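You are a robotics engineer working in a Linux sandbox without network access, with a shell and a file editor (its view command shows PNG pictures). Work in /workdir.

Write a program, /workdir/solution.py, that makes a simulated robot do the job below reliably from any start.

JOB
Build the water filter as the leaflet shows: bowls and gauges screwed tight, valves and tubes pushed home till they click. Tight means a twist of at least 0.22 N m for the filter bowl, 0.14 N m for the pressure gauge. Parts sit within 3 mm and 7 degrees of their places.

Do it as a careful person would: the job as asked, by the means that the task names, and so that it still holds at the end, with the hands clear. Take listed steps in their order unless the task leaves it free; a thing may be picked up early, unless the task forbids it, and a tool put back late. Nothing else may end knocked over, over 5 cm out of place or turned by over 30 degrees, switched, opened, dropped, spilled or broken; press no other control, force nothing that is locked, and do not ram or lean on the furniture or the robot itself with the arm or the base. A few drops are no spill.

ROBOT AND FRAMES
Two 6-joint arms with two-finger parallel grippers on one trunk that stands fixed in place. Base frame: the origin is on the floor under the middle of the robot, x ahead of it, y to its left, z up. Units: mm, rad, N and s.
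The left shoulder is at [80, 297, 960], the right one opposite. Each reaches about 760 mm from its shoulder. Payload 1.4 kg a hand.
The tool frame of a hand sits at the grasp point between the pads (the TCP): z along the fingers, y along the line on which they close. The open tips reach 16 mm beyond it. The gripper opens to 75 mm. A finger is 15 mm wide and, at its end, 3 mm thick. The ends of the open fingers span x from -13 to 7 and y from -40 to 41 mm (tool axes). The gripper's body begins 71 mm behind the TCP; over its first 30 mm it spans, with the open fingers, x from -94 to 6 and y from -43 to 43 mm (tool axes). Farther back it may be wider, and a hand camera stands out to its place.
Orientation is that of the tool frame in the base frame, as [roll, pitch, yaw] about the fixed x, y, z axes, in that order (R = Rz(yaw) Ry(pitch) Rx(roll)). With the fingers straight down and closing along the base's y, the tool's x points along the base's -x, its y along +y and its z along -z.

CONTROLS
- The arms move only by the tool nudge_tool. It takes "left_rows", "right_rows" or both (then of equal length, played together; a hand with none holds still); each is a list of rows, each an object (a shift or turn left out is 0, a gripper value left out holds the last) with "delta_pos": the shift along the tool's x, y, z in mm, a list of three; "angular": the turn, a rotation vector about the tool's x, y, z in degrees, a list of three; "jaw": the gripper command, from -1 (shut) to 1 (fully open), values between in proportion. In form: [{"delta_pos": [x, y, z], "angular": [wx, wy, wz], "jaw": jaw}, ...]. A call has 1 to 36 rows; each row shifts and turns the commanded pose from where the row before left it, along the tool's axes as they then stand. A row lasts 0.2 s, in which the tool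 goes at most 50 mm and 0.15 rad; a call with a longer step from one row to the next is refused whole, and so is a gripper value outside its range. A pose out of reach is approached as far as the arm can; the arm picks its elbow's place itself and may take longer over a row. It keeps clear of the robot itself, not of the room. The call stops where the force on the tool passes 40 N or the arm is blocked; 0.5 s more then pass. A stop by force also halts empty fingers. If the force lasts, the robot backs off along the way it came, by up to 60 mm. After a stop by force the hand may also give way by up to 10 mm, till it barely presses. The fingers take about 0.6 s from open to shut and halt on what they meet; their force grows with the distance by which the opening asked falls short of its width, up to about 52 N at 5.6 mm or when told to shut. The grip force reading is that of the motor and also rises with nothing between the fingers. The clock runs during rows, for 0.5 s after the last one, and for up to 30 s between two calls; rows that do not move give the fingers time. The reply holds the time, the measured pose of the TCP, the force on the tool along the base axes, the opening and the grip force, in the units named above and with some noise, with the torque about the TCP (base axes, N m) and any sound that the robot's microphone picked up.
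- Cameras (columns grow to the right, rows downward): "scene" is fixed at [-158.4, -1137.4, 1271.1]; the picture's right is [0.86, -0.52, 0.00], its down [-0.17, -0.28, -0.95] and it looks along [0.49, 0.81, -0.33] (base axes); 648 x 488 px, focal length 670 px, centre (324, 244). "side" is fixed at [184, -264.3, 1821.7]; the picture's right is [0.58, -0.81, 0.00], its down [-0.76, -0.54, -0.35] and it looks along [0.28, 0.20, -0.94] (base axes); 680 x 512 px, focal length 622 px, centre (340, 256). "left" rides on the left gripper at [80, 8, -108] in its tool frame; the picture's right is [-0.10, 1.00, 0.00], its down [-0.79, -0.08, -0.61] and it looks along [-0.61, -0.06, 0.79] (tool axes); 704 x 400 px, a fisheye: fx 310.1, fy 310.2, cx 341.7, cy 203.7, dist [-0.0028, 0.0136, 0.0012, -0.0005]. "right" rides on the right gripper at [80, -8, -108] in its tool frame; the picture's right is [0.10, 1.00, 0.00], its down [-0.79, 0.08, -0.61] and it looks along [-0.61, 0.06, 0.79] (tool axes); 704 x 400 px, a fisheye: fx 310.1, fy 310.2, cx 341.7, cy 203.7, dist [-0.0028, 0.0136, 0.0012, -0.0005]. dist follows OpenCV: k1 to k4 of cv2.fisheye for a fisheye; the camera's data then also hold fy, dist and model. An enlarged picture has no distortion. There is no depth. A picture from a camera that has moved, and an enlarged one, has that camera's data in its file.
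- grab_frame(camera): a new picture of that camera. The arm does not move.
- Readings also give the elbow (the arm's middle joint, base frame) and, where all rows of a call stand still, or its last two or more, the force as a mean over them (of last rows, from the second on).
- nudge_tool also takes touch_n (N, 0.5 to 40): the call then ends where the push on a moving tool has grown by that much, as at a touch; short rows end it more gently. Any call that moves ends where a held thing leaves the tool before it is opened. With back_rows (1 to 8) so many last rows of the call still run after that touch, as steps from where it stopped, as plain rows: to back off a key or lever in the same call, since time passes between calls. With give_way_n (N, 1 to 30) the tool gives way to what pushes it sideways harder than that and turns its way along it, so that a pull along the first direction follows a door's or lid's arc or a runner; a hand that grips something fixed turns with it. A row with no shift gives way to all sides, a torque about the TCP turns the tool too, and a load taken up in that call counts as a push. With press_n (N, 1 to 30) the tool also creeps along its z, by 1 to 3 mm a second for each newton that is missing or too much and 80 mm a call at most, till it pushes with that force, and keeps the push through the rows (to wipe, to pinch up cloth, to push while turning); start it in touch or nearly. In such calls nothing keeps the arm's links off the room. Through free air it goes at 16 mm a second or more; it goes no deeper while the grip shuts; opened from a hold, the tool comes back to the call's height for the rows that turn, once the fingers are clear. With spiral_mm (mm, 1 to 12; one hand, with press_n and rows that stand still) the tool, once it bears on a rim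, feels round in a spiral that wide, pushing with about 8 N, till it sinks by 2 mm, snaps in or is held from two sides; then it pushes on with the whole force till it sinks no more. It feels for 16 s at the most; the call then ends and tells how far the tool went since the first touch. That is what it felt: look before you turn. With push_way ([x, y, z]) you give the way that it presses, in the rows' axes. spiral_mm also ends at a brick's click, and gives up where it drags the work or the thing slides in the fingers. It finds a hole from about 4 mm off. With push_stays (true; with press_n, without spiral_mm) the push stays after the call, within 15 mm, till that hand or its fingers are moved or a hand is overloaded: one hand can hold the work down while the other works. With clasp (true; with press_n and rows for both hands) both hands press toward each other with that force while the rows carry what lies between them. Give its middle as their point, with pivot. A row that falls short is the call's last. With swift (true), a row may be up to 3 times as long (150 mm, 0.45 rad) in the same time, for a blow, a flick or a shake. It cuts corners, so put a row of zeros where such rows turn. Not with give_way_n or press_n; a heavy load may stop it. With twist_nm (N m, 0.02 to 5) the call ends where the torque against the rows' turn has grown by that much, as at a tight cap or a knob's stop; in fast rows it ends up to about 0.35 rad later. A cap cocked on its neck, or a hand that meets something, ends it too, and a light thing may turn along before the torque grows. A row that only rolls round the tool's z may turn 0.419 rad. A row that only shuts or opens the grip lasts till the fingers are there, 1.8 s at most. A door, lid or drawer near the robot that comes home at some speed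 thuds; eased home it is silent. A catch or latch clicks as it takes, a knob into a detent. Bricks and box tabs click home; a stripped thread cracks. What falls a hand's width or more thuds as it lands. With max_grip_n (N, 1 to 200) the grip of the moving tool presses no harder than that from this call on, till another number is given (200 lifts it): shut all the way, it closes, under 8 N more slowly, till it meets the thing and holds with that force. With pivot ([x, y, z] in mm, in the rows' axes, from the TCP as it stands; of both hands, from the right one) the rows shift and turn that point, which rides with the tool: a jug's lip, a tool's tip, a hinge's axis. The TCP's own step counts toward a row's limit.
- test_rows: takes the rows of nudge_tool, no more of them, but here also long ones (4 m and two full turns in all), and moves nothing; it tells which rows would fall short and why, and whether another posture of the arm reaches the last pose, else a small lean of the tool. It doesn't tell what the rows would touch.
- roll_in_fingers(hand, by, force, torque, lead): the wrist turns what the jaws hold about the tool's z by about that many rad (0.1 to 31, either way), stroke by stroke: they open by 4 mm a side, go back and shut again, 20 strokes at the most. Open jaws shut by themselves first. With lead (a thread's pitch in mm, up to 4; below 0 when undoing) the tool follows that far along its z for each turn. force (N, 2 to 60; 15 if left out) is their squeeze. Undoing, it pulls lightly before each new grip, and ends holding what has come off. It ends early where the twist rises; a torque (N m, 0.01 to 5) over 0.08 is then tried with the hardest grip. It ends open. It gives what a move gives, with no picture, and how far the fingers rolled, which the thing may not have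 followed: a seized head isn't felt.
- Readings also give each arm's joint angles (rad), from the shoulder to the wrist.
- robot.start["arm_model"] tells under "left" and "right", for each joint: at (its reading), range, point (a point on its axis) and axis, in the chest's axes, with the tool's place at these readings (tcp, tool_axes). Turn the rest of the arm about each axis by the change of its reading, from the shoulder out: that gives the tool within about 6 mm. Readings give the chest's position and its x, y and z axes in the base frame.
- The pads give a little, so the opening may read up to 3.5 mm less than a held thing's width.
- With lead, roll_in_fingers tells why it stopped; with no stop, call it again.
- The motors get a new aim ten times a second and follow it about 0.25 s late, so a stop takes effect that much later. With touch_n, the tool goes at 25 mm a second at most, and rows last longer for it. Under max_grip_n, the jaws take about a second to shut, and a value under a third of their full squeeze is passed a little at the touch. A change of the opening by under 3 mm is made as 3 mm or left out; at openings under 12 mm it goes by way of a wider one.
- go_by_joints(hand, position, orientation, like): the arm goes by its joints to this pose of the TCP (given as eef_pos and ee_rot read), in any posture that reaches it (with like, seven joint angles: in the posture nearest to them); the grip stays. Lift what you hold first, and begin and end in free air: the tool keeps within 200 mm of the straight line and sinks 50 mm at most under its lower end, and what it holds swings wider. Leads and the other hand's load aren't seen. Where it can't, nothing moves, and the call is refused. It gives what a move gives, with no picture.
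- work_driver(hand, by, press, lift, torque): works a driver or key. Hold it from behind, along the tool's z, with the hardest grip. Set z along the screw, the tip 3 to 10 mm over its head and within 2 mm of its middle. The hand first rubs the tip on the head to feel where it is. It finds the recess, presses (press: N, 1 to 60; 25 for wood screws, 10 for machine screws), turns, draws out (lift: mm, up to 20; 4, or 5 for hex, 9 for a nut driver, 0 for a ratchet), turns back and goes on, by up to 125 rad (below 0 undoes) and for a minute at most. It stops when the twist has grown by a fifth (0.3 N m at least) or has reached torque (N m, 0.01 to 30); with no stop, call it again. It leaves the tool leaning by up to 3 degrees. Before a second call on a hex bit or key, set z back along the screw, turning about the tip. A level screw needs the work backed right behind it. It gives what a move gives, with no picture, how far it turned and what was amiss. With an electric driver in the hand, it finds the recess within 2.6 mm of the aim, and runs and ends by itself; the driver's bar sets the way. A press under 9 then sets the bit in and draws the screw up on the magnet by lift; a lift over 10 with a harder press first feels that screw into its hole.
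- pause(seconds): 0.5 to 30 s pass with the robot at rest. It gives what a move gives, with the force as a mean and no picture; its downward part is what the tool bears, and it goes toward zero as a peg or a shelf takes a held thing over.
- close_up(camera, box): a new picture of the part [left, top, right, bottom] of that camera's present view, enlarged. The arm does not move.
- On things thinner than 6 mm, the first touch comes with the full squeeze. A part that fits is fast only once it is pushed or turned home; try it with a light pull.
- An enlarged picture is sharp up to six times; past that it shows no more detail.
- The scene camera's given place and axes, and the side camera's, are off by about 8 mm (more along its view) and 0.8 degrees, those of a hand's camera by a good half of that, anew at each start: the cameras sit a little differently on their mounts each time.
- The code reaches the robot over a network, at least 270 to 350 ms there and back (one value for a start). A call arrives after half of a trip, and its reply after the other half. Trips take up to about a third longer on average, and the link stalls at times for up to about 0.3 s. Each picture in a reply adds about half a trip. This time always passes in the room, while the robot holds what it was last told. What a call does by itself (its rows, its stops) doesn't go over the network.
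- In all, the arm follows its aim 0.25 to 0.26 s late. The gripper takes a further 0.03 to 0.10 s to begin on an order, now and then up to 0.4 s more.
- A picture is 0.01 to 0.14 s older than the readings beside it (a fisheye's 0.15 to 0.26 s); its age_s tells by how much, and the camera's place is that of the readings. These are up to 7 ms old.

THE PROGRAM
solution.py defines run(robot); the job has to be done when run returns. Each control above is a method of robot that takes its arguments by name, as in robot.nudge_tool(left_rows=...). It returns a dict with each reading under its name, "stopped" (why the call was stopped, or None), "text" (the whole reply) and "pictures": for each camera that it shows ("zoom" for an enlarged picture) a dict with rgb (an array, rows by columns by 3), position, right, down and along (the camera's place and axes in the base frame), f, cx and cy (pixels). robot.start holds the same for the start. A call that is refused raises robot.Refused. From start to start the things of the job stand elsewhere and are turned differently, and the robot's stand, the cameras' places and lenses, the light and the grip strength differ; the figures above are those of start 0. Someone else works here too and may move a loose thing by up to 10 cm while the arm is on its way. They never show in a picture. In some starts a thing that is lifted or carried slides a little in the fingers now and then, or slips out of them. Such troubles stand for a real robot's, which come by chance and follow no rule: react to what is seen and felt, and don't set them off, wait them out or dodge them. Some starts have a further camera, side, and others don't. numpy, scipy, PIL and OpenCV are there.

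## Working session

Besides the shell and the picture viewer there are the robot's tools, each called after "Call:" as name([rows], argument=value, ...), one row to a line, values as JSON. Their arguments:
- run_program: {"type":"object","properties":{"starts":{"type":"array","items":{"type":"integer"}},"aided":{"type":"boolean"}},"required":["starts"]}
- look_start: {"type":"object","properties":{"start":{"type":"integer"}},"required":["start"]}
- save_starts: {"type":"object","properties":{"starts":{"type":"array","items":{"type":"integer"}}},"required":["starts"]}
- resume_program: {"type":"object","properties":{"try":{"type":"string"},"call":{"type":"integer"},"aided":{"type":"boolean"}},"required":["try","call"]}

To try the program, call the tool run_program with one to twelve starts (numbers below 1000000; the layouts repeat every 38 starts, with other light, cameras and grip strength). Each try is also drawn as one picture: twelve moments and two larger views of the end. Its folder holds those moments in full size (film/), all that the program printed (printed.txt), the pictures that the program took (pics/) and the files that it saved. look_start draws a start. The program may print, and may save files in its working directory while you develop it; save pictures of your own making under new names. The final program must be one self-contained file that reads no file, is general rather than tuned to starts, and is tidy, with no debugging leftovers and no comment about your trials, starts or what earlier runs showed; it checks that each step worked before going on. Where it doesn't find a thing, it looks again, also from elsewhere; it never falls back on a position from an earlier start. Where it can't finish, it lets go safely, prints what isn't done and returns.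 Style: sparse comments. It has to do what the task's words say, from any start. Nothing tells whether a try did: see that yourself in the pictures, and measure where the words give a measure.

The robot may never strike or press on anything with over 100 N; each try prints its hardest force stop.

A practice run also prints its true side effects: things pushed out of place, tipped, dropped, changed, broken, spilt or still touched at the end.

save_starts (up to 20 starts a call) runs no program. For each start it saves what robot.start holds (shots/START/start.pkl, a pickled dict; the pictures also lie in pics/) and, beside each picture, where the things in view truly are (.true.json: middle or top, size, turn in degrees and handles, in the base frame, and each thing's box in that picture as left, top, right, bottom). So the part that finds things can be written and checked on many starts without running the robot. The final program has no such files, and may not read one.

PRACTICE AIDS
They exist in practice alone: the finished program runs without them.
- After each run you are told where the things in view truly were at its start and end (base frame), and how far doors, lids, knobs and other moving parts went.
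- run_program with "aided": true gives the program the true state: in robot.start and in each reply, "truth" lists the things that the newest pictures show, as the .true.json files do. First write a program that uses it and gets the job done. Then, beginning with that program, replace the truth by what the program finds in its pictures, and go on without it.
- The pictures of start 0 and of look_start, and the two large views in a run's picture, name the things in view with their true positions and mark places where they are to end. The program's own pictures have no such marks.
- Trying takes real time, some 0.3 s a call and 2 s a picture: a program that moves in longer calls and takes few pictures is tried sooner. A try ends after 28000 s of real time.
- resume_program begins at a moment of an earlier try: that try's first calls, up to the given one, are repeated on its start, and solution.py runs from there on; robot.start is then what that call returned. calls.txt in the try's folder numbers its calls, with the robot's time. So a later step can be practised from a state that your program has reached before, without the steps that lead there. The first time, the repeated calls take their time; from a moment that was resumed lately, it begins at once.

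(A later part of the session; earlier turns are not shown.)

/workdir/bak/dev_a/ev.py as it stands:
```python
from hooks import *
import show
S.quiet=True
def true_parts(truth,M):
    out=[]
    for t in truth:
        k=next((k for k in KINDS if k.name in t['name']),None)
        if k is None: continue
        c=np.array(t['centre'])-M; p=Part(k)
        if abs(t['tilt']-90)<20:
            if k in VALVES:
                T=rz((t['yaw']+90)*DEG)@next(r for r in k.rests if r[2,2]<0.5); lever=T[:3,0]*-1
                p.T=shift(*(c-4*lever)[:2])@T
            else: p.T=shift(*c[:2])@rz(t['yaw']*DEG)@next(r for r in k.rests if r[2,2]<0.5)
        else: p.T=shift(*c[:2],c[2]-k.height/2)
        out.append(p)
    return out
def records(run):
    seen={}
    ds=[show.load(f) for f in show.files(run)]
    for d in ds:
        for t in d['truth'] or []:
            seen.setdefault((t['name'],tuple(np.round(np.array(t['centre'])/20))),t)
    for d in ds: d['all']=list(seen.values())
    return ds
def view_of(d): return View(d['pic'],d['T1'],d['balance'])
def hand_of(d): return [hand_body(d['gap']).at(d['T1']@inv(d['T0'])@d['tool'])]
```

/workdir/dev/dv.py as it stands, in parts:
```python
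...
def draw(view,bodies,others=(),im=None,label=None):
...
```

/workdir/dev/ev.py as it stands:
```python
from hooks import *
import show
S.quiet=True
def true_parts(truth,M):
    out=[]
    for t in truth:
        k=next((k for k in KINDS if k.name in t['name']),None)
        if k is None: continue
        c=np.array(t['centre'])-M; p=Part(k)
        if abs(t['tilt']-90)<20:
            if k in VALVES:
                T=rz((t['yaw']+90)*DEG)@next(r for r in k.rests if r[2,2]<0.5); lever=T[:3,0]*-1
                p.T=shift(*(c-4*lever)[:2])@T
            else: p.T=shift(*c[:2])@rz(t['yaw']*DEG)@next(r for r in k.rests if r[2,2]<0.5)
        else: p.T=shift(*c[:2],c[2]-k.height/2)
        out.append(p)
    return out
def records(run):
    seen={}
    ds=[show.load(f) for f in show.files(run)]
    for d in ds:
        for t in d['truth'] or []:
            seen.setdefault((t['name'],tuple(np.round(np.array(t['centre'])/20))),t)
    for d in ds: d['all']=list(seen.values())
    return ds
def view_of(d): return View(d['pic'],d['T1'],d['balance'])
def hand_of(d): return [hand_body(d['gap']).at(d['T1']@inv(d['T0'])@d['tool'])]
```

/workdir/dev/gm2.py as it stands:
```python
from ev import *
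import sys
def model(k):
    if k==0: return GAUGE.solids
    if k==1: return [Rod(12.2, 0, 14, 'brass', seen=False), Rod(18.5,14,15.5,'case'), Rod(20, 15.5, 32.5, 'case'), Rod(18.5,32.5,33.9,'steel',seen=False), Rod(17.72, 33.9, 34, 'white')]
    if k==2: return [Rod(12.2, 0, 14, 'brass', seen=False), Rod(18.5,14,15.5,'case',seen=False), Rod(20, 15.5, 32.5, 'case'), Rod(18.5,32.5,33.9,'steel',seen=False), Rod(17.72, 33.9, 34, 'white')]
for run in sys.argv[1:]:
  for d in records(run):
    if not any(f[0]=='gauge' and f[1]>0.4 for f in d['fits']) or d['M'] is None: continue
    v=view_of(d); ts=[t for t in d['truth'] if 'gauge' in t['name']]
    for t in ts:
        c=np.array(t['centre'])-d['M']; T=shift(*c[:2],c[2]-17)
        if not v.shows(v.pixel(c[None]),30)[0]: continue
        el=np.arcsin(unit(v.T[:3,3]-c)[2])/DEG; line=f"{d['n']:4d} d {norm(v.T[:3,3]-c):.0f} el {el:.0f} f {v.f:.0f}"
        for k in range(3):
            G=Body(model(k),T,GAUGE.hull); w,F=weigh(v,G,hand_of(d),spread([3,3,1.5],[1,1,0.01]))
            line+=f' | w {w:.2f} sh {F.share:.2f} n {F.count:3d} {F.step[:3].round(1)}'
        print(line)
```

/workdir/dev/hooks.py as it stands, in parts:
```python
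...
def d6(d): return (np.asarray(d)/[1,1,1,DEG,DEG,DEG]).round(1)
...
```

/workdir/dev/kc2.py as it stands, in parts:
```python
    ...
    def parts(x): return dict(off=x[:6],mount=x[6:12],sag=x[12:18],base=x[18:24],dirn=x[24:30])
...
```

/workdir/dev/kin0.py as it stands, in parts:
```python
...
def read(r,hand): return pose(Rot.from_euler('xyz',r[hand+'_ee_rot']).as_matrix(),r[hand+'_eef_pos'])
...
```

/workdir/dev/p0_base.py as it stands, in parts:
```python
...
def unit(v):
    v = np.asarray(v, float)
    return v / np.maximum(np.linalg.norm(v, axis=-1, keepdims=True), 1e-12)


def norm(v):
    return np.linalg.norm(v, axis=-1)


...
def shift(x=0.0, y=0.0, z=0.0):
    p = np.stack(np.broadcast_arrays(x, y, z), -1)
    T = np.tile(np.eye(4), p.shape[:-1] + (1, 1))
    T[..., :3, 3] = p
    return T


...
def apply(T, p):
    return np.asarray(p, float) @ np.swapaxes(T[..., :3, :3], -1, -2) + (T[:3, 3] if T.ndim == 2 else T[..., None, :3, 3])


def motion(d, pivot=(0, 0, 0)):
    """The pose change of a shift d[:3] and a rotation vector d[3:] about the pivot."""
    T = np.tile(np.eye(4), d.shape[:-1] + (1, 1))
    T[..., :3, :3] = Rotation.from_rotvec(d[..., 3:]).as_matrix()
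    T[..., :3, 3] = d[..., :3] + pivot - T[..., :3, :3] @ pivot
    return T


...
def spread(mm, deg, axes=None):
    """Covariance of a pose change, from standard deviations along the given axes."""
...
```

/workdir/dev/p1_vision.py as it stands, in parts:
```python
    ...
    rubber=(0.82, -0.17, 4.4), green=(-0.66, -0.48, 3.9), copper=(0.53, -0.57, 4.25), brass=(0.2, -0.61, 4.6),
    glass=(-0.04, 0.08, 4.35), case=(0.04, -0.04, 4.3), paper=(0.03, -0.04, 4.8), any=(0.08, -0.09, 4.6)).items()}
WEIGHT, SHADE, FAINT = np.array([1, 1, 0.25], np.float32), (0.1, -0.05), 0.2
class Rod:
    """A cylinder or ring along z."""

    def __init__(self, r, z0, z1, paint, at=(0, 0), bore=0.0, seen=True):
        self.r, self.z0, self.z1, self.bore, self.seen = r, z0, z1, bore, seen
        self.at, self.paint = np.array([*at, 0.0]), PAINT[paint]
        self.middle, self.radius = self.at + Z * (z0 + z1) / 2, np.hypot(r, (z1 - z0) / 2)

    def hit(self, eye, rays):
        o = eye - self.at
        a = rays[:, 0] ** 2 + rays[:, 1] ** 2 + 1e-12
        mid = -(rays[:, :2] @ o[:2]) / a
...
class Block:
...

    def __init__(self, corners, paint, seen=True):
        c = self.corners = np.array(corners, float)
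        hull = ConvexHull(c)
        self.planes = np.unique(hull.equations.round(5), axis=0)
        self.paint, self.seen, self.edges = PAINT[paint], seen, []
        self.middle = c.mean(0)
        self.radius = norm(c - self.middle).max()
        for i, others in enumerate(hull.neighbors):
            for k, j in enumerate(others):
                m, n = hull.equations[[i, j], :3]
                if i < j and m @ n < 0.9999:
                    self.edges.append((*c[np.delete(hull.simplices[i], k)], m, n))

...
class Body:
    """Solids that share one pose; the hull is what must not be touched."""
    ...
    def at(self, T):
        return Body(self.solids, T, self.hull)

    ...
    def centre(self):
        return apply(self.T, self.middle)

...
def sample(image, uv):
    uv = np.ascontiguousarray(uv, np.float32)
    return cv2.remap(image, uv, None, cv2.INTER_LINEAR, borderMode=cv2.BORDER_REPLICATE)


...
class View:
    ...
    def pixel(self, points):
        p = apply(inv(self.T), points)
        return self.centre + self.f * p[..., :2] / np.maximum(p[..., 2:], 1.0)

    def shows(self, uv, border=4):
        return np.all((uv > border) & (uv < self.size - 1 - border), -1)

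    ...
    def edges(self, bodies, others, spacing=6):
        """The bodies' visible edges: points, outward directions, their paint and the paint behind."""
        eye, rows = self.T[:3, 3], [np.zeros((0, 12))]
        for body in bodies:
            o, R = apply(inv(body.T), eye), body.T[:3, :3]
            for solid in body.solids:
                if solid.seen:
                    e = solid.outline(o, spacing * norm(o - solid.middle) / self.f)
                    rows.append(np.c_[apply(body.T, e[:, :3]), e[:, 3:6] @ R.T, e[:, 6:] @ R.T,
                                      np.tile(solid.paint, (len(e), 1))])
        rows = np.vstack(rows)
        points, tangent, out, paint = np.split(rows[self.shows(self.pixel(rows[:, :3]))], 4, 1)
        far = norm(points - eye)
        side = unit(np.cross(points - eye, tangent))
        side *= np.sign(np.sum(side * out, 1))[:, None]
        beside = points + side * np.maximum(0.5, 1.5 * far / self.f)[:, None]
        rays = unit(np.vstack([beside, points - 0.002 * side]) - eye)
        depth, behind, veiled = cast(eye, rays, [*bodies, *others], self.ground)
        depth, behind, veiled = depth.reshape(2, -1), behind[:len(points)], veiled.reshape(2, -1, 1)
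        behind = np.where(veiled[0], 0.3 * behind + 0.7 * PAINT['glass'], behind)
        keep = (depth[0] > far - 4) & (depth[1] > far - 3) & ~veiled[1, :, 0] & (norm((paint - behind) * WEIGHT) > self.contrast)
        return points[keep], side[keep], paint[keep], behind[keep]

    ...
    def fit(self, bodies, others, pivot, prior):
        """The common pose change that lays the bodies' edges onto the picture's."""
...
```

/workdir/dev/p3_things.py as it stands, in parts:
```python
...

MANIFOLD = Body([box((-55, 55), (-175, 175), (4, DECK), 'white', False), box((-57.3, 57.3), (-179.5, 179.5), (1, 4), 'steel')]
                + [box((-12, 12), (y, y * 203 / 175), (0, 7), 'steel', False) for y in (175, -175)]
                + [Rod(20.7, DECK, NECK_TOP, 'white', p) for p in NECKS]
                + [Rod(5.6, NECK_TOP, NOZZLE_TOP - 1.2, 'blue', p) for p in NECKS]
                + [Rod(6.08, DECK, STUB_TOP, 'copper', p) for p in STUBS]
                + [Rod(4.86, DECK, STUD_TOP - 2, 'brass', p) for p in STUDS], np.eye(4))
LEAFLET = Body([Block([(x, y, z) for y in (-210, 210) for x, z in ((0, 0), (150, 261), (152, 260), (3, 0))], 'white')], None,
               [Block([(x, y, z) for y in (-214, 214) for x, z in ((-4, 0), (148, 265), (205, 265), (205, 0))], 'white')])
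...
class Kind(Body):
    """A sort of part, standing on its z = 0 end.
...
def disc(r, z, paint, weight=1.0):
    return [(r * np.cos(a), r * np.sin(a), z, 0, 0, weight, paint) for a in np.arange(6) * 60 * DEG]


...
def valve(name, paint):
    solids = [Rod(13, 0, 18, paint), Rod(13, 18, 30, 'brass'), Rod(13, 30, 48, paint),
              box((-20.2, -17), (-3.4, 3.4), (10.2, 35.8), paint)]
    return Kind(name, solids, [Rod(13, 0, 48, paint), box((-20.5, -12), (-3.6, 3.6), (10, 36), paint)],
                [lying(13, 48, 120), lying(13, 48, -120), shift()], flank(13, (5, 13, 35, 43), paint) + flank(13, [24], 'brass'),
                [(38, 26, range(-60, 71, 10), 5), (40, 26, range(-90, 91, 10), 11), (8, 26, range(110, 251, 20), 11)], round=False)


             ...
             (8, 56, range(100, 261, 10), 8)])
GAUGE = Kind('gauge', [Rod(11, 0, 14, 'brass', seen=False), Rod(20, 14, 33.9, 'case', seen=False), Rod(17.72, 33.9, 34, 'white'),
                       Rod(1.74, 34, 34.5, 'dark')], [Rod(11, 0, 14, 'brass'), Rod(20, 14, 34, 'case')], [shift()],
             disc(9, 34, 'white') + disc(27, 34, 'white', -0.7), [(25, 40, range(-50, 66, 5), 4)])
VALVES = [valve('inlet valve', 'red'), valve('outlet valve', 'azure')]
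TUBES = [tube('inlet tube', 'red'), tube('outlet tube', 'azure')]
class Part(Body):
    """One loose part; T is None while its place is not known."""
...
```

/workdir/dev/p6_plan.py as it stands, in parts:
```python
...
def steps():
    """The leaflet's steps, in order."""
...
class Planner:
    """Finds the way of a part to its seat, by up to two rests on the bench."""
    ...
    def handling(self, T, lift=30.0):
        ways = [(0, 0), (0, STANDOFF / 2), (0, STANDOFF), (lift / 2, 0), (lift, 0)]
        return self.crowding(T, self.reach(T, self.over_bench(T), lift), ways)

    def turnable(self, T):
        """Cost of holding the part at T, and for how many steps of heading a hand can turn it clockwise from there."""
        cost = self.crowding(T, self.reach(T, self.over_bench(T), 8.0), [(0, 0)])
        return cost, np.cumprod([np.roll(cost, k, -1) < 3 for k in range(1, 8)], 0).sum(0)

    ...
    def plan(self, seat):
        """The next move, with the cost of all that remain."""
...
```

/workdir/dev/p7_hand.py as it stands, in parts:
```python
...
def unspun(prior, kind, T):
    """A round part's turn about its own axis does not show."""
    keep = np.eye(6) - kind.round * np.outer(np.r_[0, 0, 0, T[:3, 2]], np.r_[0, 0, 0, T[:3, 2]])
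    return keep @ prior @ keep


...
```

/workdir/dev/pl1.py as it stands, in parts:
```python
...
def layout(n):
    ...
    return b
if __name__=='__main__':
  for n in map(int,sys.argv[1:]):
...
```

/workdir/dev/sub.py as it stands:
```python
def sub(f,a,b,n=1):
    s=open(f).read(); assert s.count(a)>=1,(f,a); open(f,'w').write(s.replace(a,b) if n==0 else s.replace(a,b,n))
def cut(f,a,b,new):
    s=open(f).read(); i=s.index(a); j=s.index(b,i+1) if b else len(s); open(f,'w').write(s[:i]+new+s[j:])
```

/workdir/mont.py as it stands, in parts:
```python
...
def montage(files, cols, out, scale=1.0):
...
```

```bash
cd /workdir/dev; cat > gm3.py <<'EOF'
from ev import *
for d in records('031'):
    if d['n'] not in (743,758,767,771): continue
    v=view_of(d)
    for t in [t for t in d['truth'] if 'gauge' in t['name']]:
        c=np.array(t['centre'])-d['M']; T=shift(*c[:2],c[2]-17); e=unit((v.T[:3,3]-c)*[1,1,0])
        if not v.shows(v.pixel(c[None]),30)[0]: continue
        for z,r in ((24,20),(7,11.5)):
            P=np.array([apply(rz(a*DEG),e*r)+T[:3,3]+Z*z for a in (-70,-35,0,35,70)])
            print(d['n'],z,sample(v.tint,v.pixel(P)[None])[0].round(2).tolist().__repr__().replace('000000','')[:0], np.round(sample(v.tint,v.pixel(P)[None])[0].astype(float),2).tolist())
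EOF
OMP_NUM_THREADS=1 python3 gm3.py
```

```text
743 24  [[0.19, -0.3, 4.18], [0.19, -0.27, 4.27], [0.21, -0.3, 4.23], [0.2, -0.33, 4.12], [0.2, -0.37, 4.03]]
743 7  [[0.21, -0.31, 4.21], [0.2, -0.35, 4.25], [0.22, -0.32, 4.17], [0.2, -0.34, 4.15], [0.18, -0.36, 4.09]]
743 24  [[0.0, -0.04, 4.48], [0.21, -0.31, 4.21], [0.17, -0.31, 4.36], [0.15, -0.24, 4.48], [0.17, -0.29, 4.49]]
743 7  [[0.01, -0.06, 5.44], [0.02, -0.08, 5.02], [0.01, -0.07, 4.77], [0.01, -0.07, 4.83], [-0.0, -0.06, 5.43]]
758 24  [[0.01, -0.01, 4.43], [0.18, -0.36, 4.06], [0.19, -0.3, 4.08], [0.13, -0.29, 4.25], [0.11, -0.17, 4.5]]
758 7  [[0.43, -1.03, 3.61], [0.45, -1.14, 3.48], [0.39, -1.19, 3.53], [0.4, -1.32, 3.66], [0.41, -1.11, 3.75]]
767 24  [[0.27, -0.33, 2.86], [0.12, -0.21, 4.02], [0.14, -0.21, 4.04], [0.1, -0.19, 4.18], [0.05, -0.12, 4.0]]
767 7  [[0.23, -0.44, 4.25], [0.36, -1.03, 3.88], [0.42, -1.09, 3.79], [0.3, -0.93, 4.07], [0.31, -0.88, 4.07]]
771 24  [[0.06, -0.11, 4.2], [0.08, -0.18, 4.22], [0.13, -0.23, 4.24], [0.07, -0.16, 4.26], [0.04, -0.07, 3.24]]
771 7  [[0.19, -0.53, 4.55], [0.41, -1.08, 3.89], [0.42, -1.19, 3.86], [0.27, -0.77, 4.12], [0.23, -0.68, 4.09]]
```

```bash
cd /workdir/dev; python3 - <<'EOF'
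from sub import *
sub('p1_vision.py',"case=(0.04, -0.04, 4.3), paper","case=(0.12, -0.19, 4.2), nut=(0.36, -0.95, 3.9),\n    paper")
cut('p3_things.py',"GAUGE = Kind(","VALVES = [","""GAUGE = Kind('gauge', [Rod(12.3, 0, 14, 'nut', seen=False), Rod(18.5, 14, 33.9, 'case', seen=False), Rod(20, 15.5, 32.5, 'case'),
                       Rod(17.72, 33.9, 34, 'white')], [Rod(13, 0, 14, 'nut'), Rod(20, 14, 34, 'case')], [shift()],
             disc(9, 34, 'white') + disc(27, 34, 'white', -0.7), [(25, 40, range(-50, 66, 5), 4)])
""")
sub('gm2.py',"""        for k in range(3):
            G=Body(model(k),T,GAUGE.hull);""","""        for v.contrast in (FAINT,0.01):
            G=GAUGE.at(T);""")
sub('gm2.py',"f[0]=='gauge' and f[1]>0.4","f[0]=='gauge' and (f[1]>0.4 or d['n'] in (771,775))")
EOF
OMP_NUM_THREADS=1 python3 gm2.py 031 029_start41 2>&1 | cut -c1-190
```

```text
 743 d 279 el 56 f 387 | w 0.83 sh 0.80 n  44 [-0.4  1.2  0.3] | w 0.74 sh 0.63 n  60 [-0.   1.3 -0.2]
 743 d 246 el 71 f 387 | w 0.96 sh 1.00 n  62 [-0.   1.4  0.2] | w 0.87 sh 0.83 n  88 [ 0.1  1.3 -0.1]
 750 d 367 el 56 f 336 | w 0.77 sh 0.82 n  18 [-0.6 -0.1  0. ] | w 0.81 sh 0.73 n  30 [-0.6 -0.1 -0. ]
 750 d 327 el 69 f 336 | w 0.96 sh 1.00 n  40 [-0.1 -0.4  0.3] | w 0.76 sh 0.63 n  46 [-0.  -0.4  0.2]
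 751 d 328 el 69 f 1728 | w 0.80 sh 0.79 n 114 [0.7 0.7 3.3] | w 0.90 sh 0.94 n 237 [ 0.9  0.5 -0.8]
 754 d 267 el 54 f 386 | w 0.85 sh 0.85 n  45 [-0.   0.4  0.5] | w 0.80 sh 0.75 n  65 [0.  0.5 0.4]
 754 d 227 el 72 f 386 | w 0.92 sh 0.94 n  62 [0.2 0.3 0.4] | w 0.82 sh 0.75 n  84 [0.2 0.3 0.3]
 758 d 177 el 18 f 1312 | w 0.88 sh 1.00 n 144 [ 2.7 -0.1 -0.8] | w 0.87 sh 0.97 n 210 [ 0.9  0.1 -0.4]
 759 d 177 el 18 f 1323 | w 0.92 sh 1.00 n 144 [ 2.7 -0.1 -0.8] | w 0.90 sh 0.97 n 209 [ 0.9  0.1 -0.4]
 767 d 132 el 12 f 1338 | w 0.56 sh 0.41 n  81 [-0.7  0.7  0.4] | w 0.57 sh 0.41 n  87 [-1.1  0.6  0.5]
 771 d 132 el 6 f 630 | w 0.56 sh 0.38 n  32 [ 1.   0.1 -2.8] | w 0.55 sh 0.36 n  32 [ 2.6 -2.3 -2.7]
 775 d 133 el 6 f 633 | w 0.71 sh 0.59 n  79 [ 1.1 -0.4 -1.5] | w 0.55 sh 0.35 n  31 [ 1.9 -1.6 -2.7]
  62 d 444 el 47 f 363 | w 0.91 sh 0.94 n  33 [ 1.1 -2.5  0.7] | w 0.88 sh 0.88 n  53 [ 1.2 -2.4  0.6]
  62 d 340 el 75 f 363 | w 0.95 sh 1.00 n  40 [ 0.7 -3.1  0.4] | w 0.75 sh 0.63 n  46 [ 0.7 -3.1  0.3]
  63 d 341 el 75 f 1732 | w 0.60 sh 0.43 n  62 [ 2.5 -1.1  1.2] | w 0.87 sh 0.90 n 224 [ 2.2 -2.2 -0.4]
  64 d 446 el 48 f 1743 | w 0.84 sh 0.89 n 141 [ 3.6 -2.1  1.5] | w 0.86 sh 0.93 n 229 [ 3.4 -2.5  1.4]
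  67 d 374 el 57 f 520 | w 0.67 sh 0.54 n  28 [ 4.1 -0.6  0.8] | w 0.68 sh 0.54 n  47 [ 3.  -1.3  0.9]
```

```bash
cd /workdir/dev; python3 - <<'EOF'
from sub import *
sub('p1_vision.py',"""    \"\"\"A cylinder or ring along z.\"\"\"

    def __init__(self, r, z0, z1, paint, at=(0, 0), bore=0.0, seen=True):""","""    \"\"\"A cylinder or ring along z; seen tells how plainly its edges show.\"\"\"

    def __init__(self, r, z0, z1, paint, at=(0, 0), bore=0.0, seen=1):""")
sub('p1_vision.py',"eye, rows = self.T[:3, 3], [np.zeros((0, 12))]","eye, rows = self.T[:3, 3], [np.zeros((0, 13))]")
sub('p1_vision.py',"np.tile(solid.paint, (len(e), 1))])","np.tile([*solid.paint, solid.seen], (len(e), 1))])")
sub('p1_vision.py',"points, tangent, out, paint = np.split(rows[self.shows(self.pixel(rows[:, :3]))], 4, 1)","points, tangent, out, paint, seen = np.split(rows[self.shows(self.pixel(rows[:, :3]))], [3, 6, 9, 12], 1)")
sub('p1_vision.py',"        keep = (depth[0] > far - 4) & (depth[1] > far - 3) & ~veiled[1, :, 0] & (norm((paint - behind) * WEIGHT) > self.contrast)","        keep = (depth[0] > far - 4) & (depth[1] > far - 3) & ~veiled[1, :, 0] & (norm((paint - behind) * WEIGHT * seen) > self.contrast)")
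sub('p1_vision.py',"paint, seen=True):","paint, seen=1):",0)
s=open('p3_things.py').read().replace("seen=False","seen=0").replace(", False)",", 0)").replace("round=0","round=False"); open('p3_things.py','w').write(s)
sub('p3_things.py',"Rod(20, 15.5, 32.5, 'case'),","Rod(20, 15.5, 32.5, 'case', seen=9),")
EOF
cat > gm4.py <<'EOF'
from ev import *
ims=[]
for d in records('031'):
    if d['n'] not in (767,771): continue
    v=view_of(d); v.contrast=0.01
    t=min([t for t in d['truth'] if 'gauge' in t['name']],key=lambda t:norm(np.array(t['centre'])-d['M']-v.T[:3,3])); c=np.array(t['centre'])-d['M']
    G=GAUGE.at(shift(*c[:2],c[2]-17)); o=hand_of(d)+[MANIFOLD,LEAFLET.at(shift(85))]
    F=v.fit([G],o,c,unspun(spread(2,4),GAUGE,G.T)); print(d['n'],F.share,F.count,d6(F.step),t['tilt'])
    ims.append(draw(v,[G.at(motion(F.step,c)@G.T)],o))
montage(ims,2,'/tmp/m.png',1.0)
EOF
OMP_NUM_THREADS=1 python3 gm4.py
```

```text
767 0.3904761904761905 82 [-1.1  0.6  0.4 -0.3  1.7  0. ] 1
771 0.7454545454545455 82 [ 1.   0.2 -1.2 -2.1 -1.4 -0. ] 4
```

View /tmp/m.png

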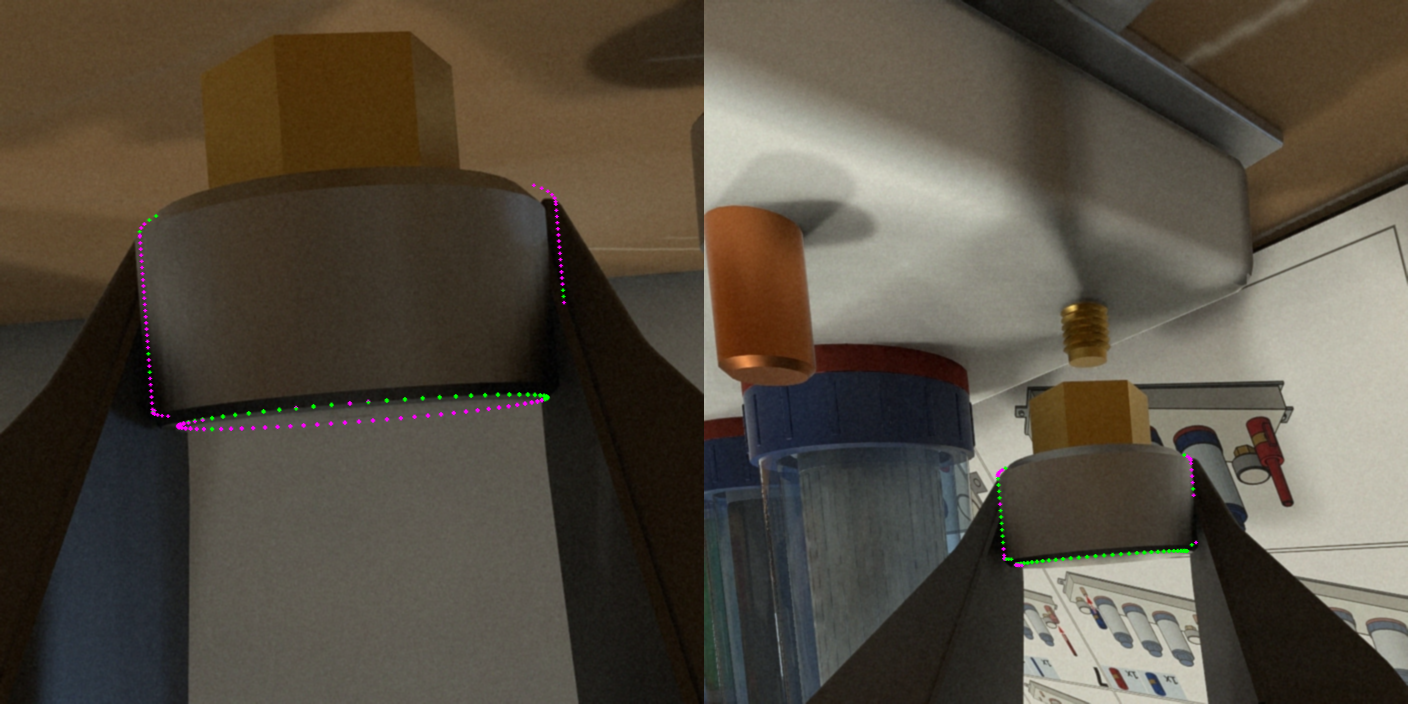

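```bash
cd /workdir/dev; python3 - <<'EOF'
from sub import *
sub('p1_vision.py',"nut=(0.36, -0.95, 3.9),\n    paper","nut=(0.36, -0.95, 3.9),\n    bezel=(0.06, -0.1, 4.2), paper")
cut('p3_things.py',"GAUGE = Kind(","VALVES = [","""GAUGE = Kind('gauge', [Rod(12.3, 0, 14, 'nut', seen=0), Rod(18.5, 14, 15.5, 'bezel', seen=9), Rod(20, 15.5, 32.5, 'case', seen=9),
                       Rod(18.5, 32.5, 33.9, 'bezel', seen=0), Rod(17.72, 33.95, 34, 'white')],
             [Rod(13, 0, 14, 'nut'), Rod(20, 14, 34, 'case')], [shift()],
             disc(9, 34, 'white') + disc(27, 34, 'white', -0.7), [(25, 40, range(-50, 66, 5), 4)])
""")
EOF
OMP_NUM_THREADS=1 python3 gm4.py; OMP_NUM_THREADS=1 python3 gm2.py 031 029_start41 2>&1 | cut -c1-90
```

```text
767 0.42023346303501946 108 [ 3.2 -0.1 -0.3 -0.2  3.1 -0. ] 1
771 0.7440476190476191 125 [ 1.5 -0.1 -1.2 -2.2 -1.5 -0. ] 4
 743 d 279 el 56 f 387 | w 0.79 sh 0.70 n  69 [ 0.1  1.4 -0.3] | w 0.79 sh 0.70 n  69 [ 0.
 743 d 246 el 71 f 387 | w 0.85 sh 0.77 n  82 [ 0.1  1.3 -0.1] | w 0.85 sh 0.77 n  82 [ 0.
 750 d 367 el 56 f 336 | w 0.80 sh 0.70 n  30 [-0.6 -0.1 -0. ] | w 0.80 sh 0.70 n  30 [-0.
 750 d 327 el 69 f 336 | w 0.77 sh 0.63 n  46 [-0.  -0.4  0.2] | w 0.77 sh 0.63 n  46 [-0.
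 751 d 328 el 69 f 1728 | w 0.92 sh 0.96 n 242 [ 1.   0.6 -1. ] | w 0.92 sh 0.96 n 242 [ 1
 754 d 267 el 54 f 386 | w 0.79 sh 0.70 n  64 [0.2 0.6 0.3] | w 0.79 sh 0.70 n  64 [0.2 0.
 754 d 227 el 72 f 386 | w 0.85 sh 0.78 n  88 [0.3 0.4 0.2] | w 0.85 sh 0.78 n  88 [0.3 0.
 758 d 177 el 18 f 1312 | w 0.81 sh 0.82 n 234 [ 1.1  0.1 -0.4] | w 0.81 sh 0.82 n 234 [ 1
 759 d 177 el 18 f 1323 | w 0.84 sh 0.82 n 234 [ 1.1  0.  -0.4] | w 0.84 sh 0.82 n 234 [ 1
 767 d 132 el 12 f 1338 | w 0.56 sh 0.42 n 109 [ 3.5 -0.2 -0.3] | w 0.56 sh 0.42 n 109 [ 3
 771 d 132 el 6 f 630 | w 0.63 sh 0.45 n  82 [ 0.5  0.9 -1.5] | w 0.63 sh 0.45 n  82 [ 0.5
 775 d 133 el 6 f 633 | w 0.52 sh 0.31 n  50 [-0.1  1.5 -1.4] | w 0.52 sh 0.31 n  50 [-0.1
  62 d 444 el 47 f 363 | w 0.86 sh 0.82 n  56 [ 1.2 -2.4  0.6] | w 0.86 sh 0.82 n  56 [ 1.
  62 d 340 el 75 f 363 | w 0.76 sh 0.63 n  46 [ 0.7 -3.1  0.3] | w 0.76 sh 0.63 n  46 [ 0.
  63 d 341 el 75 f 1732 | w 0.92 sh 0.98 n 243 [ 2.2 -2.1 -0.5] | w 0.92 sh 0.98 n 243 [ 2
  64 d 446 el 48 f 1743 | w 0.84 sh 0.88 n 243 [ 3.7 -2.6  1.1] | w 0.84 sh 0.88 n 243 [ 3
  67 d 374 el 57 f 520 | w 0.72 sh 0.60 n  52 [ 3.1 -1.4  1. ] | w 0.72 sh 0.60 n  52 [ 3.
```

View /tmp/m.png

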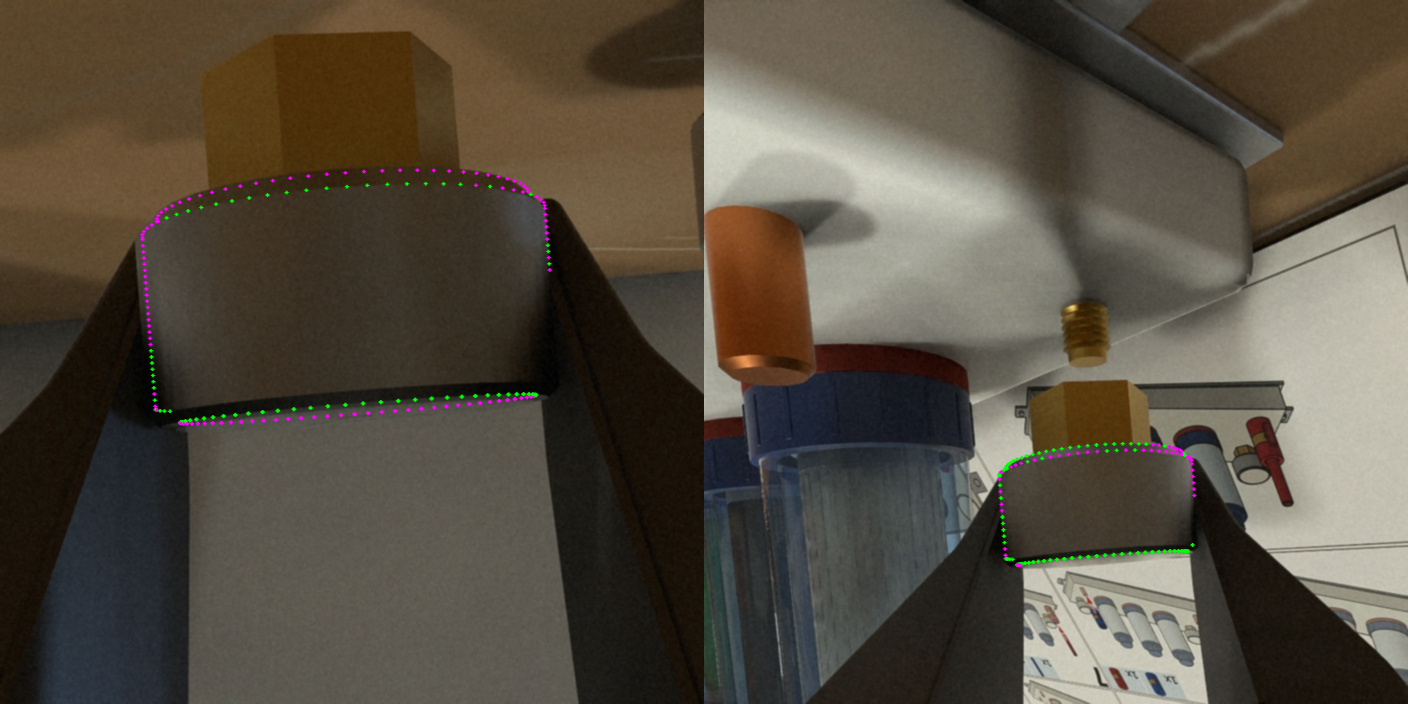

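```bash
cd /workdir/dev; python3 - <<'EOF'
from sub import *
cut('pl1.py',"if __name__","","""def filled(n,upto):
    b=layout(n); ss=sum(steps(),[])
    for seat in ss[:upto]:
        p=next((p for p in b.parts if p.kind is seat.kind and not p.fitted),None)
        if p is None: p=Part(seat.kind); b.parts.append(p)
        p.T=seat.T; p.fitted=True
    return b,ss
if __name__=='__main__':
  import hooks; hooks.S.out=open('/dev/null','w')
  for n in map(int,sys.argv[1:]):
    b=layout(n); print('layout',n,b.M,len(b.parts))
    for seat in sum(steps(),[]):
        ps=[p for p in b.parts if p.kind is seat.kind and not p.fitted]
        if not ps: print('  missing',seat.kind.name); p=Part(seat.kind); p.T=seat.T; p.fitted=True; b.parts.append(p); continue
        p=min(ps,key=lambda p:norm(p.centre-seat.T[:3,3])); t=time.time(); line=f'  {seat.kind.name[:12]:12s} {p.centre[:2].round()}'
        try:
            for i in range(4):
                m=Planner(b,p).plan(seat)
                line+=f' | c{m.cost:.0f} {m.arm.name[0]} h{p.kind.levels[m.grip]:.0f} t{p.kind.tilts[m.grip]/DEG:.0f} {m.take*15}>{m.put*15} '+('' if m.last else f'{m.goal[:2,3].round()}{"L" if abs(m.goal[2,2])<.5 else ""}')
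                if m.last: break
                p.T=m.goal
        except Trouble as e: line+=' FAIL'
        print(line,f'{time.time()-t:.1f}s',flush=True); p.T=seat.T; p.fitted=True
""")
EOF
cat > pl5.py <<'EOF'
from pl1 import *
for n in map(int,sys.argv[1:]):
    for k in (9,10):
        b,ss=filled(n,k); seat=ss[k]; p=Part(seat.kind); P=Planner(b,p)
        c=P.handling(shift(z=seat.drop)@seat.T,seat.lift).min((0,2)); span=P.turnable(seat.T)[1].max((0,2))
        print(n,b.M[:2],seat.T[1,3],' '.join(f'{t/DEG:.0f}:{x:.1f}/{s}' for t,x,s in zip(p.kind.tilts,c,span) if np.isfinite(x)))
EOF
OMP_NUM_THREADS=1 python3 pl5.py 0 1 2 3 4 5 6 7 8 9 10 11
```

```text
0 [565. -15.] 148.0 35:2.0/1 40:0.0/2 45:0.0/3 50:0.0/4 55:0.0/4 60:0.0/4 65:0.3/4
0 [565. -15.] -148.0 -45:2.2/1 -40:2.1/1 -35:2.2/1 -30:2.2/1 -25:2.4/1 -20:2.7/1 -15:5.5/0 35:1.9/1 40:0.0/2 45:0.0/3 50:0.0/4 55:0.0/4 60:0.0/5 65:0.3/5
1 [565.  85.] 148.0 -50:0.2/1 -45:0.3/1 -40:0.3/1 -35:0.4/1 -30:0.5/1 -25:0.6/1 -20:0.9/1 -15:3.7/0 35:1.9/1 40:0.0/2 45:0.0/3 50:0.0/4 55:0.0/3 60:0.0/3 65:0.3/3
1 [565.  85.] -148.0 -50:1.6/1 -45:2.1/1 35:3.7/1 40:0.0/2 45:0.0/3 50:0.0/4 55:0.0/5 60:0.0/6 65:0.3/6
2 [515.  35.] 148.0 -40:0.0/2 -35:0.0/2 -30:0.0/2 -25:0.0/2 -20:0.7/2 -15:5.0/0 5:1.4/1 10:2.3/1 30:2.7/1 35:0.0/2 40:0.0/3 45:0.0/4 50:0.0/5 55:0.0/4 60:0.0/4 65:0.3/4
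2 [515.  35.] -148.0 -50:0.1/1 -45:0.1/1 -40:0.2/1 -35:0.2/1 -30:0.3/1 -25:0.4/1 -20:1.2/1 10:4.7/0 30:2.7/1 35:0.0/2 40:0.0/3 45:0.0/4 50:0.0/5 55:0.0/5 60:0.0/6 65:0.3/6
3 [515. -15.] 148.0 -50:0.5/1 -45:0.0/1 -40:0.0/1 -35:0.1/1 -30:0.1/1 -25:0.2/1 -20:1.0/1 10:3.0/1 30:2.7/1 35:0.0/2 40:0.0/3 45:0.0/4 50:0.0/5 55:0.0/5 60:0.0/6 65:0.3/6
3 [515. -15.] -148.0 -50:0.0/1 -45:0.0/2 -40:0.0/2 -35:0.0/2 -30:0.0/2 -25:0.0/2 -20:0.7/2 10:2.5/1 30:2.7/1 35:0.0/2 40:0.0/3 45:0.0/4 50:0.0/5 55:0.0/5 60:0.0/5 65:0.3/5
4 [ 515. -115.] 148.0 -45:3.1/0 -40:2.0/1 -35:2.0/1 -30:2.1/1 -25:2.2/1 -20:3.1/0 30:3.4/0 35:0.0/2 40:0.0/3 45:0.0/4 50:0.0/5 55:0.0/2 60:0.0/2 65:0.3/2
4 [ 515. -115.] -148.0 -45:0.0/1 -40:0.0/2 -35:0.0/2 -30:0.1/2 -25:0.2/2 -20:0.4/2 -15:3.1/0 0:4.0/0 5:0.5/1 10:2.3/1 30:3.2/0 35:0.8/2 40:0.0/3 45:0.0/4 50:0.0/4 55:0.0/4 60:0.0/3 65:0.3/3
5 [565.  35.] 148.0 -50:1.6/1 -45:1.5/1 -40:1.5/1 -35:1.5/1 -30:1.6/1 -25:1.8/1 -20:2.1/1 -15:4.9/0 35:1.9/1 40:0.0/2 45:0.0/3 50:0.0/4 55:0.0/4 60:0.0/5 65:0.3/5
5 [565.  35.] -148.0 35:2.1/1 40:0.0/2 45:0.0/3 50:0.0/4 55:0.0/4 60:0.0/5 65:0.3/5
6 [ 565. -115.] 148.0 -50:1.7/1 -45:2.7/1 40:0.7/2 45:0.0/3 50:0.0/4 55:0.0/3 60:0.1/3 65:0.4/2
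6 [ 565. -115.] -148.0 -45:0.0/1 -40:0.0/1 -35:0.1/1 -30:0.1/1 -25:0.2/1 -20:0.4/1 -15:3.3/0 35:2.0/1 40:0.0/2 45:0.0/3 50:0.0/4 55:0.0/4 60:0.0/5 65:0.3/5
7 [ 565. -115.] 148.0 -50:1.7/1 -45:2.7/1 40:0.7/2 45:0.0/3 50:0.0/4 55:0.0/5 60:0.0/6 65:0.3/5
7 [ 565. -115.] -148.0 -45:0.0/1 -40:0.0/1 -35:0.1/1 -30:0.1/1 -25:0.2/1 -20:0.4/1 -15:3.3/0 35:2.0/1 40:0.0/2 45:0.0/3 50:0.0/4 55:0.0/4 60:0.0/5 65:0.3/5
8 [ 565. -115.] 148.0 -50:1.7/1 -45:2.7/1 40:0.7/2 45:0.0/3 50:0.0/4 55:0.0/5 60:0.0/5 65:0.3/5
8 [ 565. -115.] -148.0 -45:0.0/1 -40:0.0/1 -35:0.1/1 -30:0.1/1 -25:0.2/1 -20:0.4/1 -15:3.3/0 35:2.0/1 40:0.0/2 45:0.0/3 50:0.0/4 55:0.0/4 60:0.0/5 65:0.3/5
9 [565.  35.] 148.0 -50:1.5/1 -45:1.5/1 -40:1.5/1 -35:1.5/1 -30:1.6/1 -25:1.8/1 -20:2.1/1 -15:4.9/0 35:1.9/1 40:0.0/2 45:0.0/3 50:0.0/4 55:0.0/4 60:0.0/5 65:0.3/5
9 [565.  35.] -148.0 35:2.1/1 40:0.0/2 45:0.0/3 50:0.0/4 55:0.0/4 60:0.0/5 65:0.3/5
10 [565. -15.] 148.0 35:2.0/1 40:0.0/2 45:0.0/3 50:0.0/4 55:0.0/4 60:0.0/5 65:0.3/5
10 [565. -15.] -148.0 -45:2.2/1 -40:2.1/1 -35:2.2/1 -30:2.2/1 -25:2.4/1 -20:2.7/1 -15:5.5/0 35:1.9/1 40:0.0/2 45:0.0/3 50:0.0/4 55:0.0/4 60:0.0/5 65:0.3/5
11 [565.  85.] 148.0 -50:0.7/1 -45:0.3/1 -40:0.3/1 -35:0.4/1 -30:0.5/1 -25:0.6/1 -20:0.9/1 -15:3.7/0 35:1.9/1 40:0.0/2 45:0.0/3 50:0.0/4 55:0.0/2 60:2.0/1 65:0.7/1
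11 [565.  85.] -148.0 -50:3.5/0 -45:2.1/1 35:3.7/1 40:0.0/2 45:0.0/3 50:0.0/4 55:0.0/5 60:0.0/3 65:0.3/2
```

```bash
cd /workdir/dev; python3 - <<'EOF'
from sub import *
sub('p1_vision.py',"nut=(0.36, -0.95, 3.9),\n    bezel=(0.06, -0.1, 4.2), paper","nut=(0.36, -0.95, 3.9),\n    paper")
cut('p3_things.py',"GAUGE = Kind(","VALVES = [","""GAUGE = Kind('gauge', [Rod(12.2, 0, 14, 'nut'), Rod(18.5, 14, 33.9, 'case', seen=9), Rod(20, 15.5, 32.5, 'case', seen=9),
                       Rod(17.72, 33.95, 34, 'white')], [Rod(13, 0, 14, 'nut'), Rod(20, 14, 34, 'case')], [shift()],
             disc(9, 34, 'white') + disc(27, 34, 'white', -0.7), [(25, 40, range(-50, 66, 5), 4)])
""")
EOF
OMP_NUM_THREADS=1 python3 gm4.py; OMP_NUM_THREADS=1 python3 gm2.py 031 029_start41 2>&1 | cut -c1-70
```

```text
767 0.4011299435028249 142 [ 1.7 -0.7  0.2 -0.8  1.8  0. ] 1
771 0.6666666666666666 138 [ 1.5 -0.6 -1.2 -2.4 -1.5 -0. ] 4
 743 d 279 el 56 f 387 | w 0.72 sh 0.61 n  68 [-0.   1.4 -0.2] | w 0.7
 743 d 246 el 71 f 387 | w 0.87 sh 0.81 n  92 [ 0.1  1.3 -0.1] | w 0.8
 750 d 367 el 56 f 336 | w 0.80 sh 0.73 n  37 [-0.6 -0.1 -0.1] | w 0.8
 750 d 327 el 69 f 336 | w 0.80 sh 0.69 n  57 [-0.1 -0.4  0.2] | w 0.8
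 751 d 328 el 69 f 1728 | w 0.90 sh 0.94 n 237 [ 0.9  0.5 -0.9] | w 0.
 754 d 267 el 54 f 386 | w 0.81 sh 0.75 n  77 [0.  0.5 0.3] | w 0.81 s
 754 d 227 el 72 f 386 | w 0.83 sh 0.76 n  89 [0.2 0.3 0.3] | w 0.83 s
 758 d 177 el 18 f 1312 | w 0.80 sh 0.82 n 279 [ 1.   0.1 -0.4] | w 0.
 759 d 177 el 18 f 1323 | w 0.83 sh 0.82 n 279 [ 1.1  0.1 -0.4] | w 0.
 767 d 132 el 12 f 1338 | w 0.57 sh 0.40 n 141 [ 1.6 -0.7  0.2] | w 0.
 771 d 132 el 6 f 630 | w 0.67 sh 0.52 n 141 [ 1.7 -1.  -1.3] | w 0.67
 775 d 133 el 6 f 633 | w 0.72 sh 0.60 n 138 [ 1.5 -1.  -1.5] | w 0.72
  62 d 444 el 47 f 363 | w 0.87 sh 0.86 n  70 [ 1.1 -2.4  0.6] | w 0.8
  62 d 340 el 75 f 363 | w 0.78 sh 0.67 n  56 [ 0.7 -3.2  0.3] | w 0.7
  63 d 341 el 75 f 1732 | w 0.87 sh 0.90 n 224 [ 2.2 -2.2 -0.4] | w 0.
  64 d 446 el 48 f 1743 | w 0.84 sh 0.90 n 272 [ 3.3 -2.4  1.5] | w 0.
  67 d 374 el 57 f 520 | w 0.71 sh 0.60 n  61 [ 3.1 -1.4  1.1] | w 0.7
```

View /tmp/m.png

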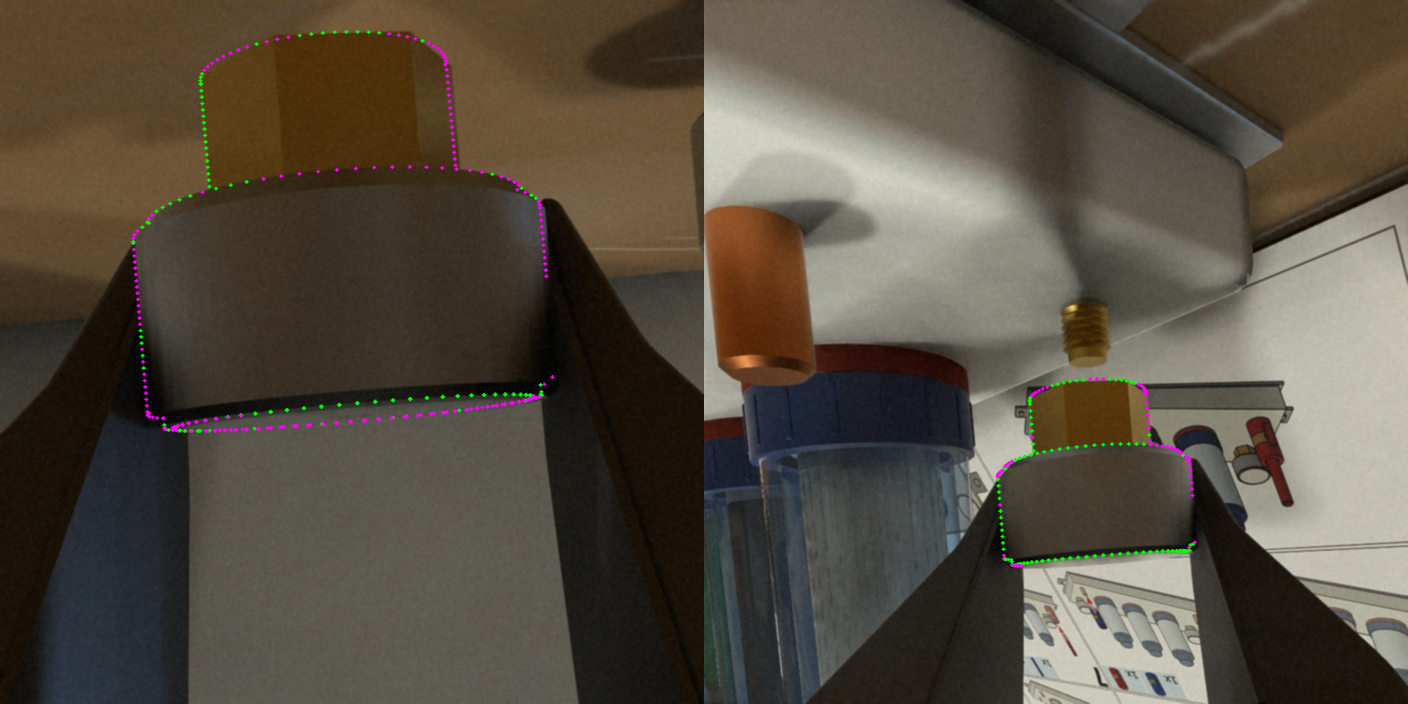

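```bash
cd /workdir; tail -22 runs/029_start41/log.txt | cut -c1-170; tail -42 runs/029_start41/calls.txt | cut -c1-200 | head -14
```

```text
[  63    94s]    see gauge True (array([-156.7,  425. ,   14.8]), 'err [ 2.4 -2.  -0.7] yaw 29/0.0 tilt 0.3/0')
[  64    96s]    see gauge True (array([ 40.8, 200.8,  15.3]), 'err [ 4.8 -3.2 -0.2] yaw 40/-168.0 tilt 0.0/0')
[  72   107s]    see bowl False 
[  73   109s]    see inlet tube True (array([ -73.8, -363.8,   41.4]), 'err [-0.8  1.2  0.4] yaw 48/-90.0 tilt 0.2/0')
[  74   111s]    see outlet tube True (array([ -17.7, -364.4,   41.4]), 'err [-0.7  0.6  0.4] yaw 57/-90.0 tilt 0.1/0')
[  78   117s]    see bowl True (array([-153.4, -457.1,   27.1]), 'err [-0.1 -2.5  0.1] yaw 143/143.0 tilt 89.7/91')
[  79   118s]    see bowl True (array([-190.2, -328.1,   26.9]), 'err [-0.2 -2.4 -0.1] yaw -166/-166.0 tilt 90.0/91')
[  79   118s] plan gasket at [-148.   89.   15.] c4.6 left h3 t15 270>315 seat 0.3s
[  83   124s]    see gasket True (array([-147.6,   -0.2,   15.3]), 'err [ 2.4 -0.2  0.3] yaw 61/-90.0 tilt 0.3/0')
[  83   124s]    see inlet valve True (array([-191.5,  227.3,    9.2]), 'err [3.4 0.9 2.2] yaw -73/-163.0 tilt 90.1/90')
[  83   124s]    see carbon cartridge True (array([-106.3,  215.9,   44.6]), 'err [-0.3 -1.1  2.6] yaw -67/-73.0 tilt 0.2/0')
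[  83   125s]    see gasket True (array([-148.3,   88. ,   14.9]), 'err [ 1.7 -0.  -0.1] yaw -15/-90.0 tilt 0.2/0')
[  86   129s]    see gasket True (array([-148.8,   86.5,   15.2]), 'err [ 1.2 -1.5  0.2] yaw 42/-90.0 tilt 0.7/0')
[  87   130s]    see gasket True (array([-148.8,   86.5,   15.2]), 'err [ 1.2 -1.5  0.2] yaw 42/-90.0 tilt 0.8/0')
[  94   137s]    grip F [-1.2 -0.2  2. ] M [ 0.03  0.02 -0.01] gap 32.0 grip 4.8
[  95   138s]    route 3 0.1s
[ 103   149s]    see_held True held at [ 4.7 83.  54.5] lean [-1.3  1.3] err [ 0.7  0.1 -0.5] yaw 135/-40.0 tilt 1.8/1
[ 108   156s]    see_held True held at [ 9.9 78.2 53.7] lean [ 0.2 -0.5] err [ 0.9  0.2 -0.3] yaw -68/-40.0 tilt 0.5/1
[ 115   163s]    see_held True held at [ 7.2 81.7 48.7] lean [-0.  0.] err [ 0.2 -0.3 -0.3] yaw 90/-40.0 tilt 0.0/1
[ 122   170s]    see_held True held at [13.5 76.3 54.7] lean [-0.5  0.6] err [ 0.5  0.4 -0.3] yaw 132/-40.0 tilt 0.8/1
[ 128   177s]    see_held True held at [11.6 78.5 55.5] lean [-0.4  0.2] err [ 0.6 -0.5 -0.5] yaw 157/-40.0 tilt 0.4/1
[ 128   177s] TROUBLE the part could not be lined up
87 124.6 s close_up
88 127.0 s nudge_tool
89 128.2 s nudge_tool
90 129.8 s nudge_tool
91 131.0 s nudge_tool
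92 132.2 s nudge_tool
93 135.6 s nudge_tool
94 136.8 s nudge_tool
95 139.0 s nudge_tool
96 142.5 s nudge_tool
97 145.1 s nudge_tool
98 146.2 s nudge_tool
99 147.6 s nudge_tool
100 148.8 s nudge_tool
```

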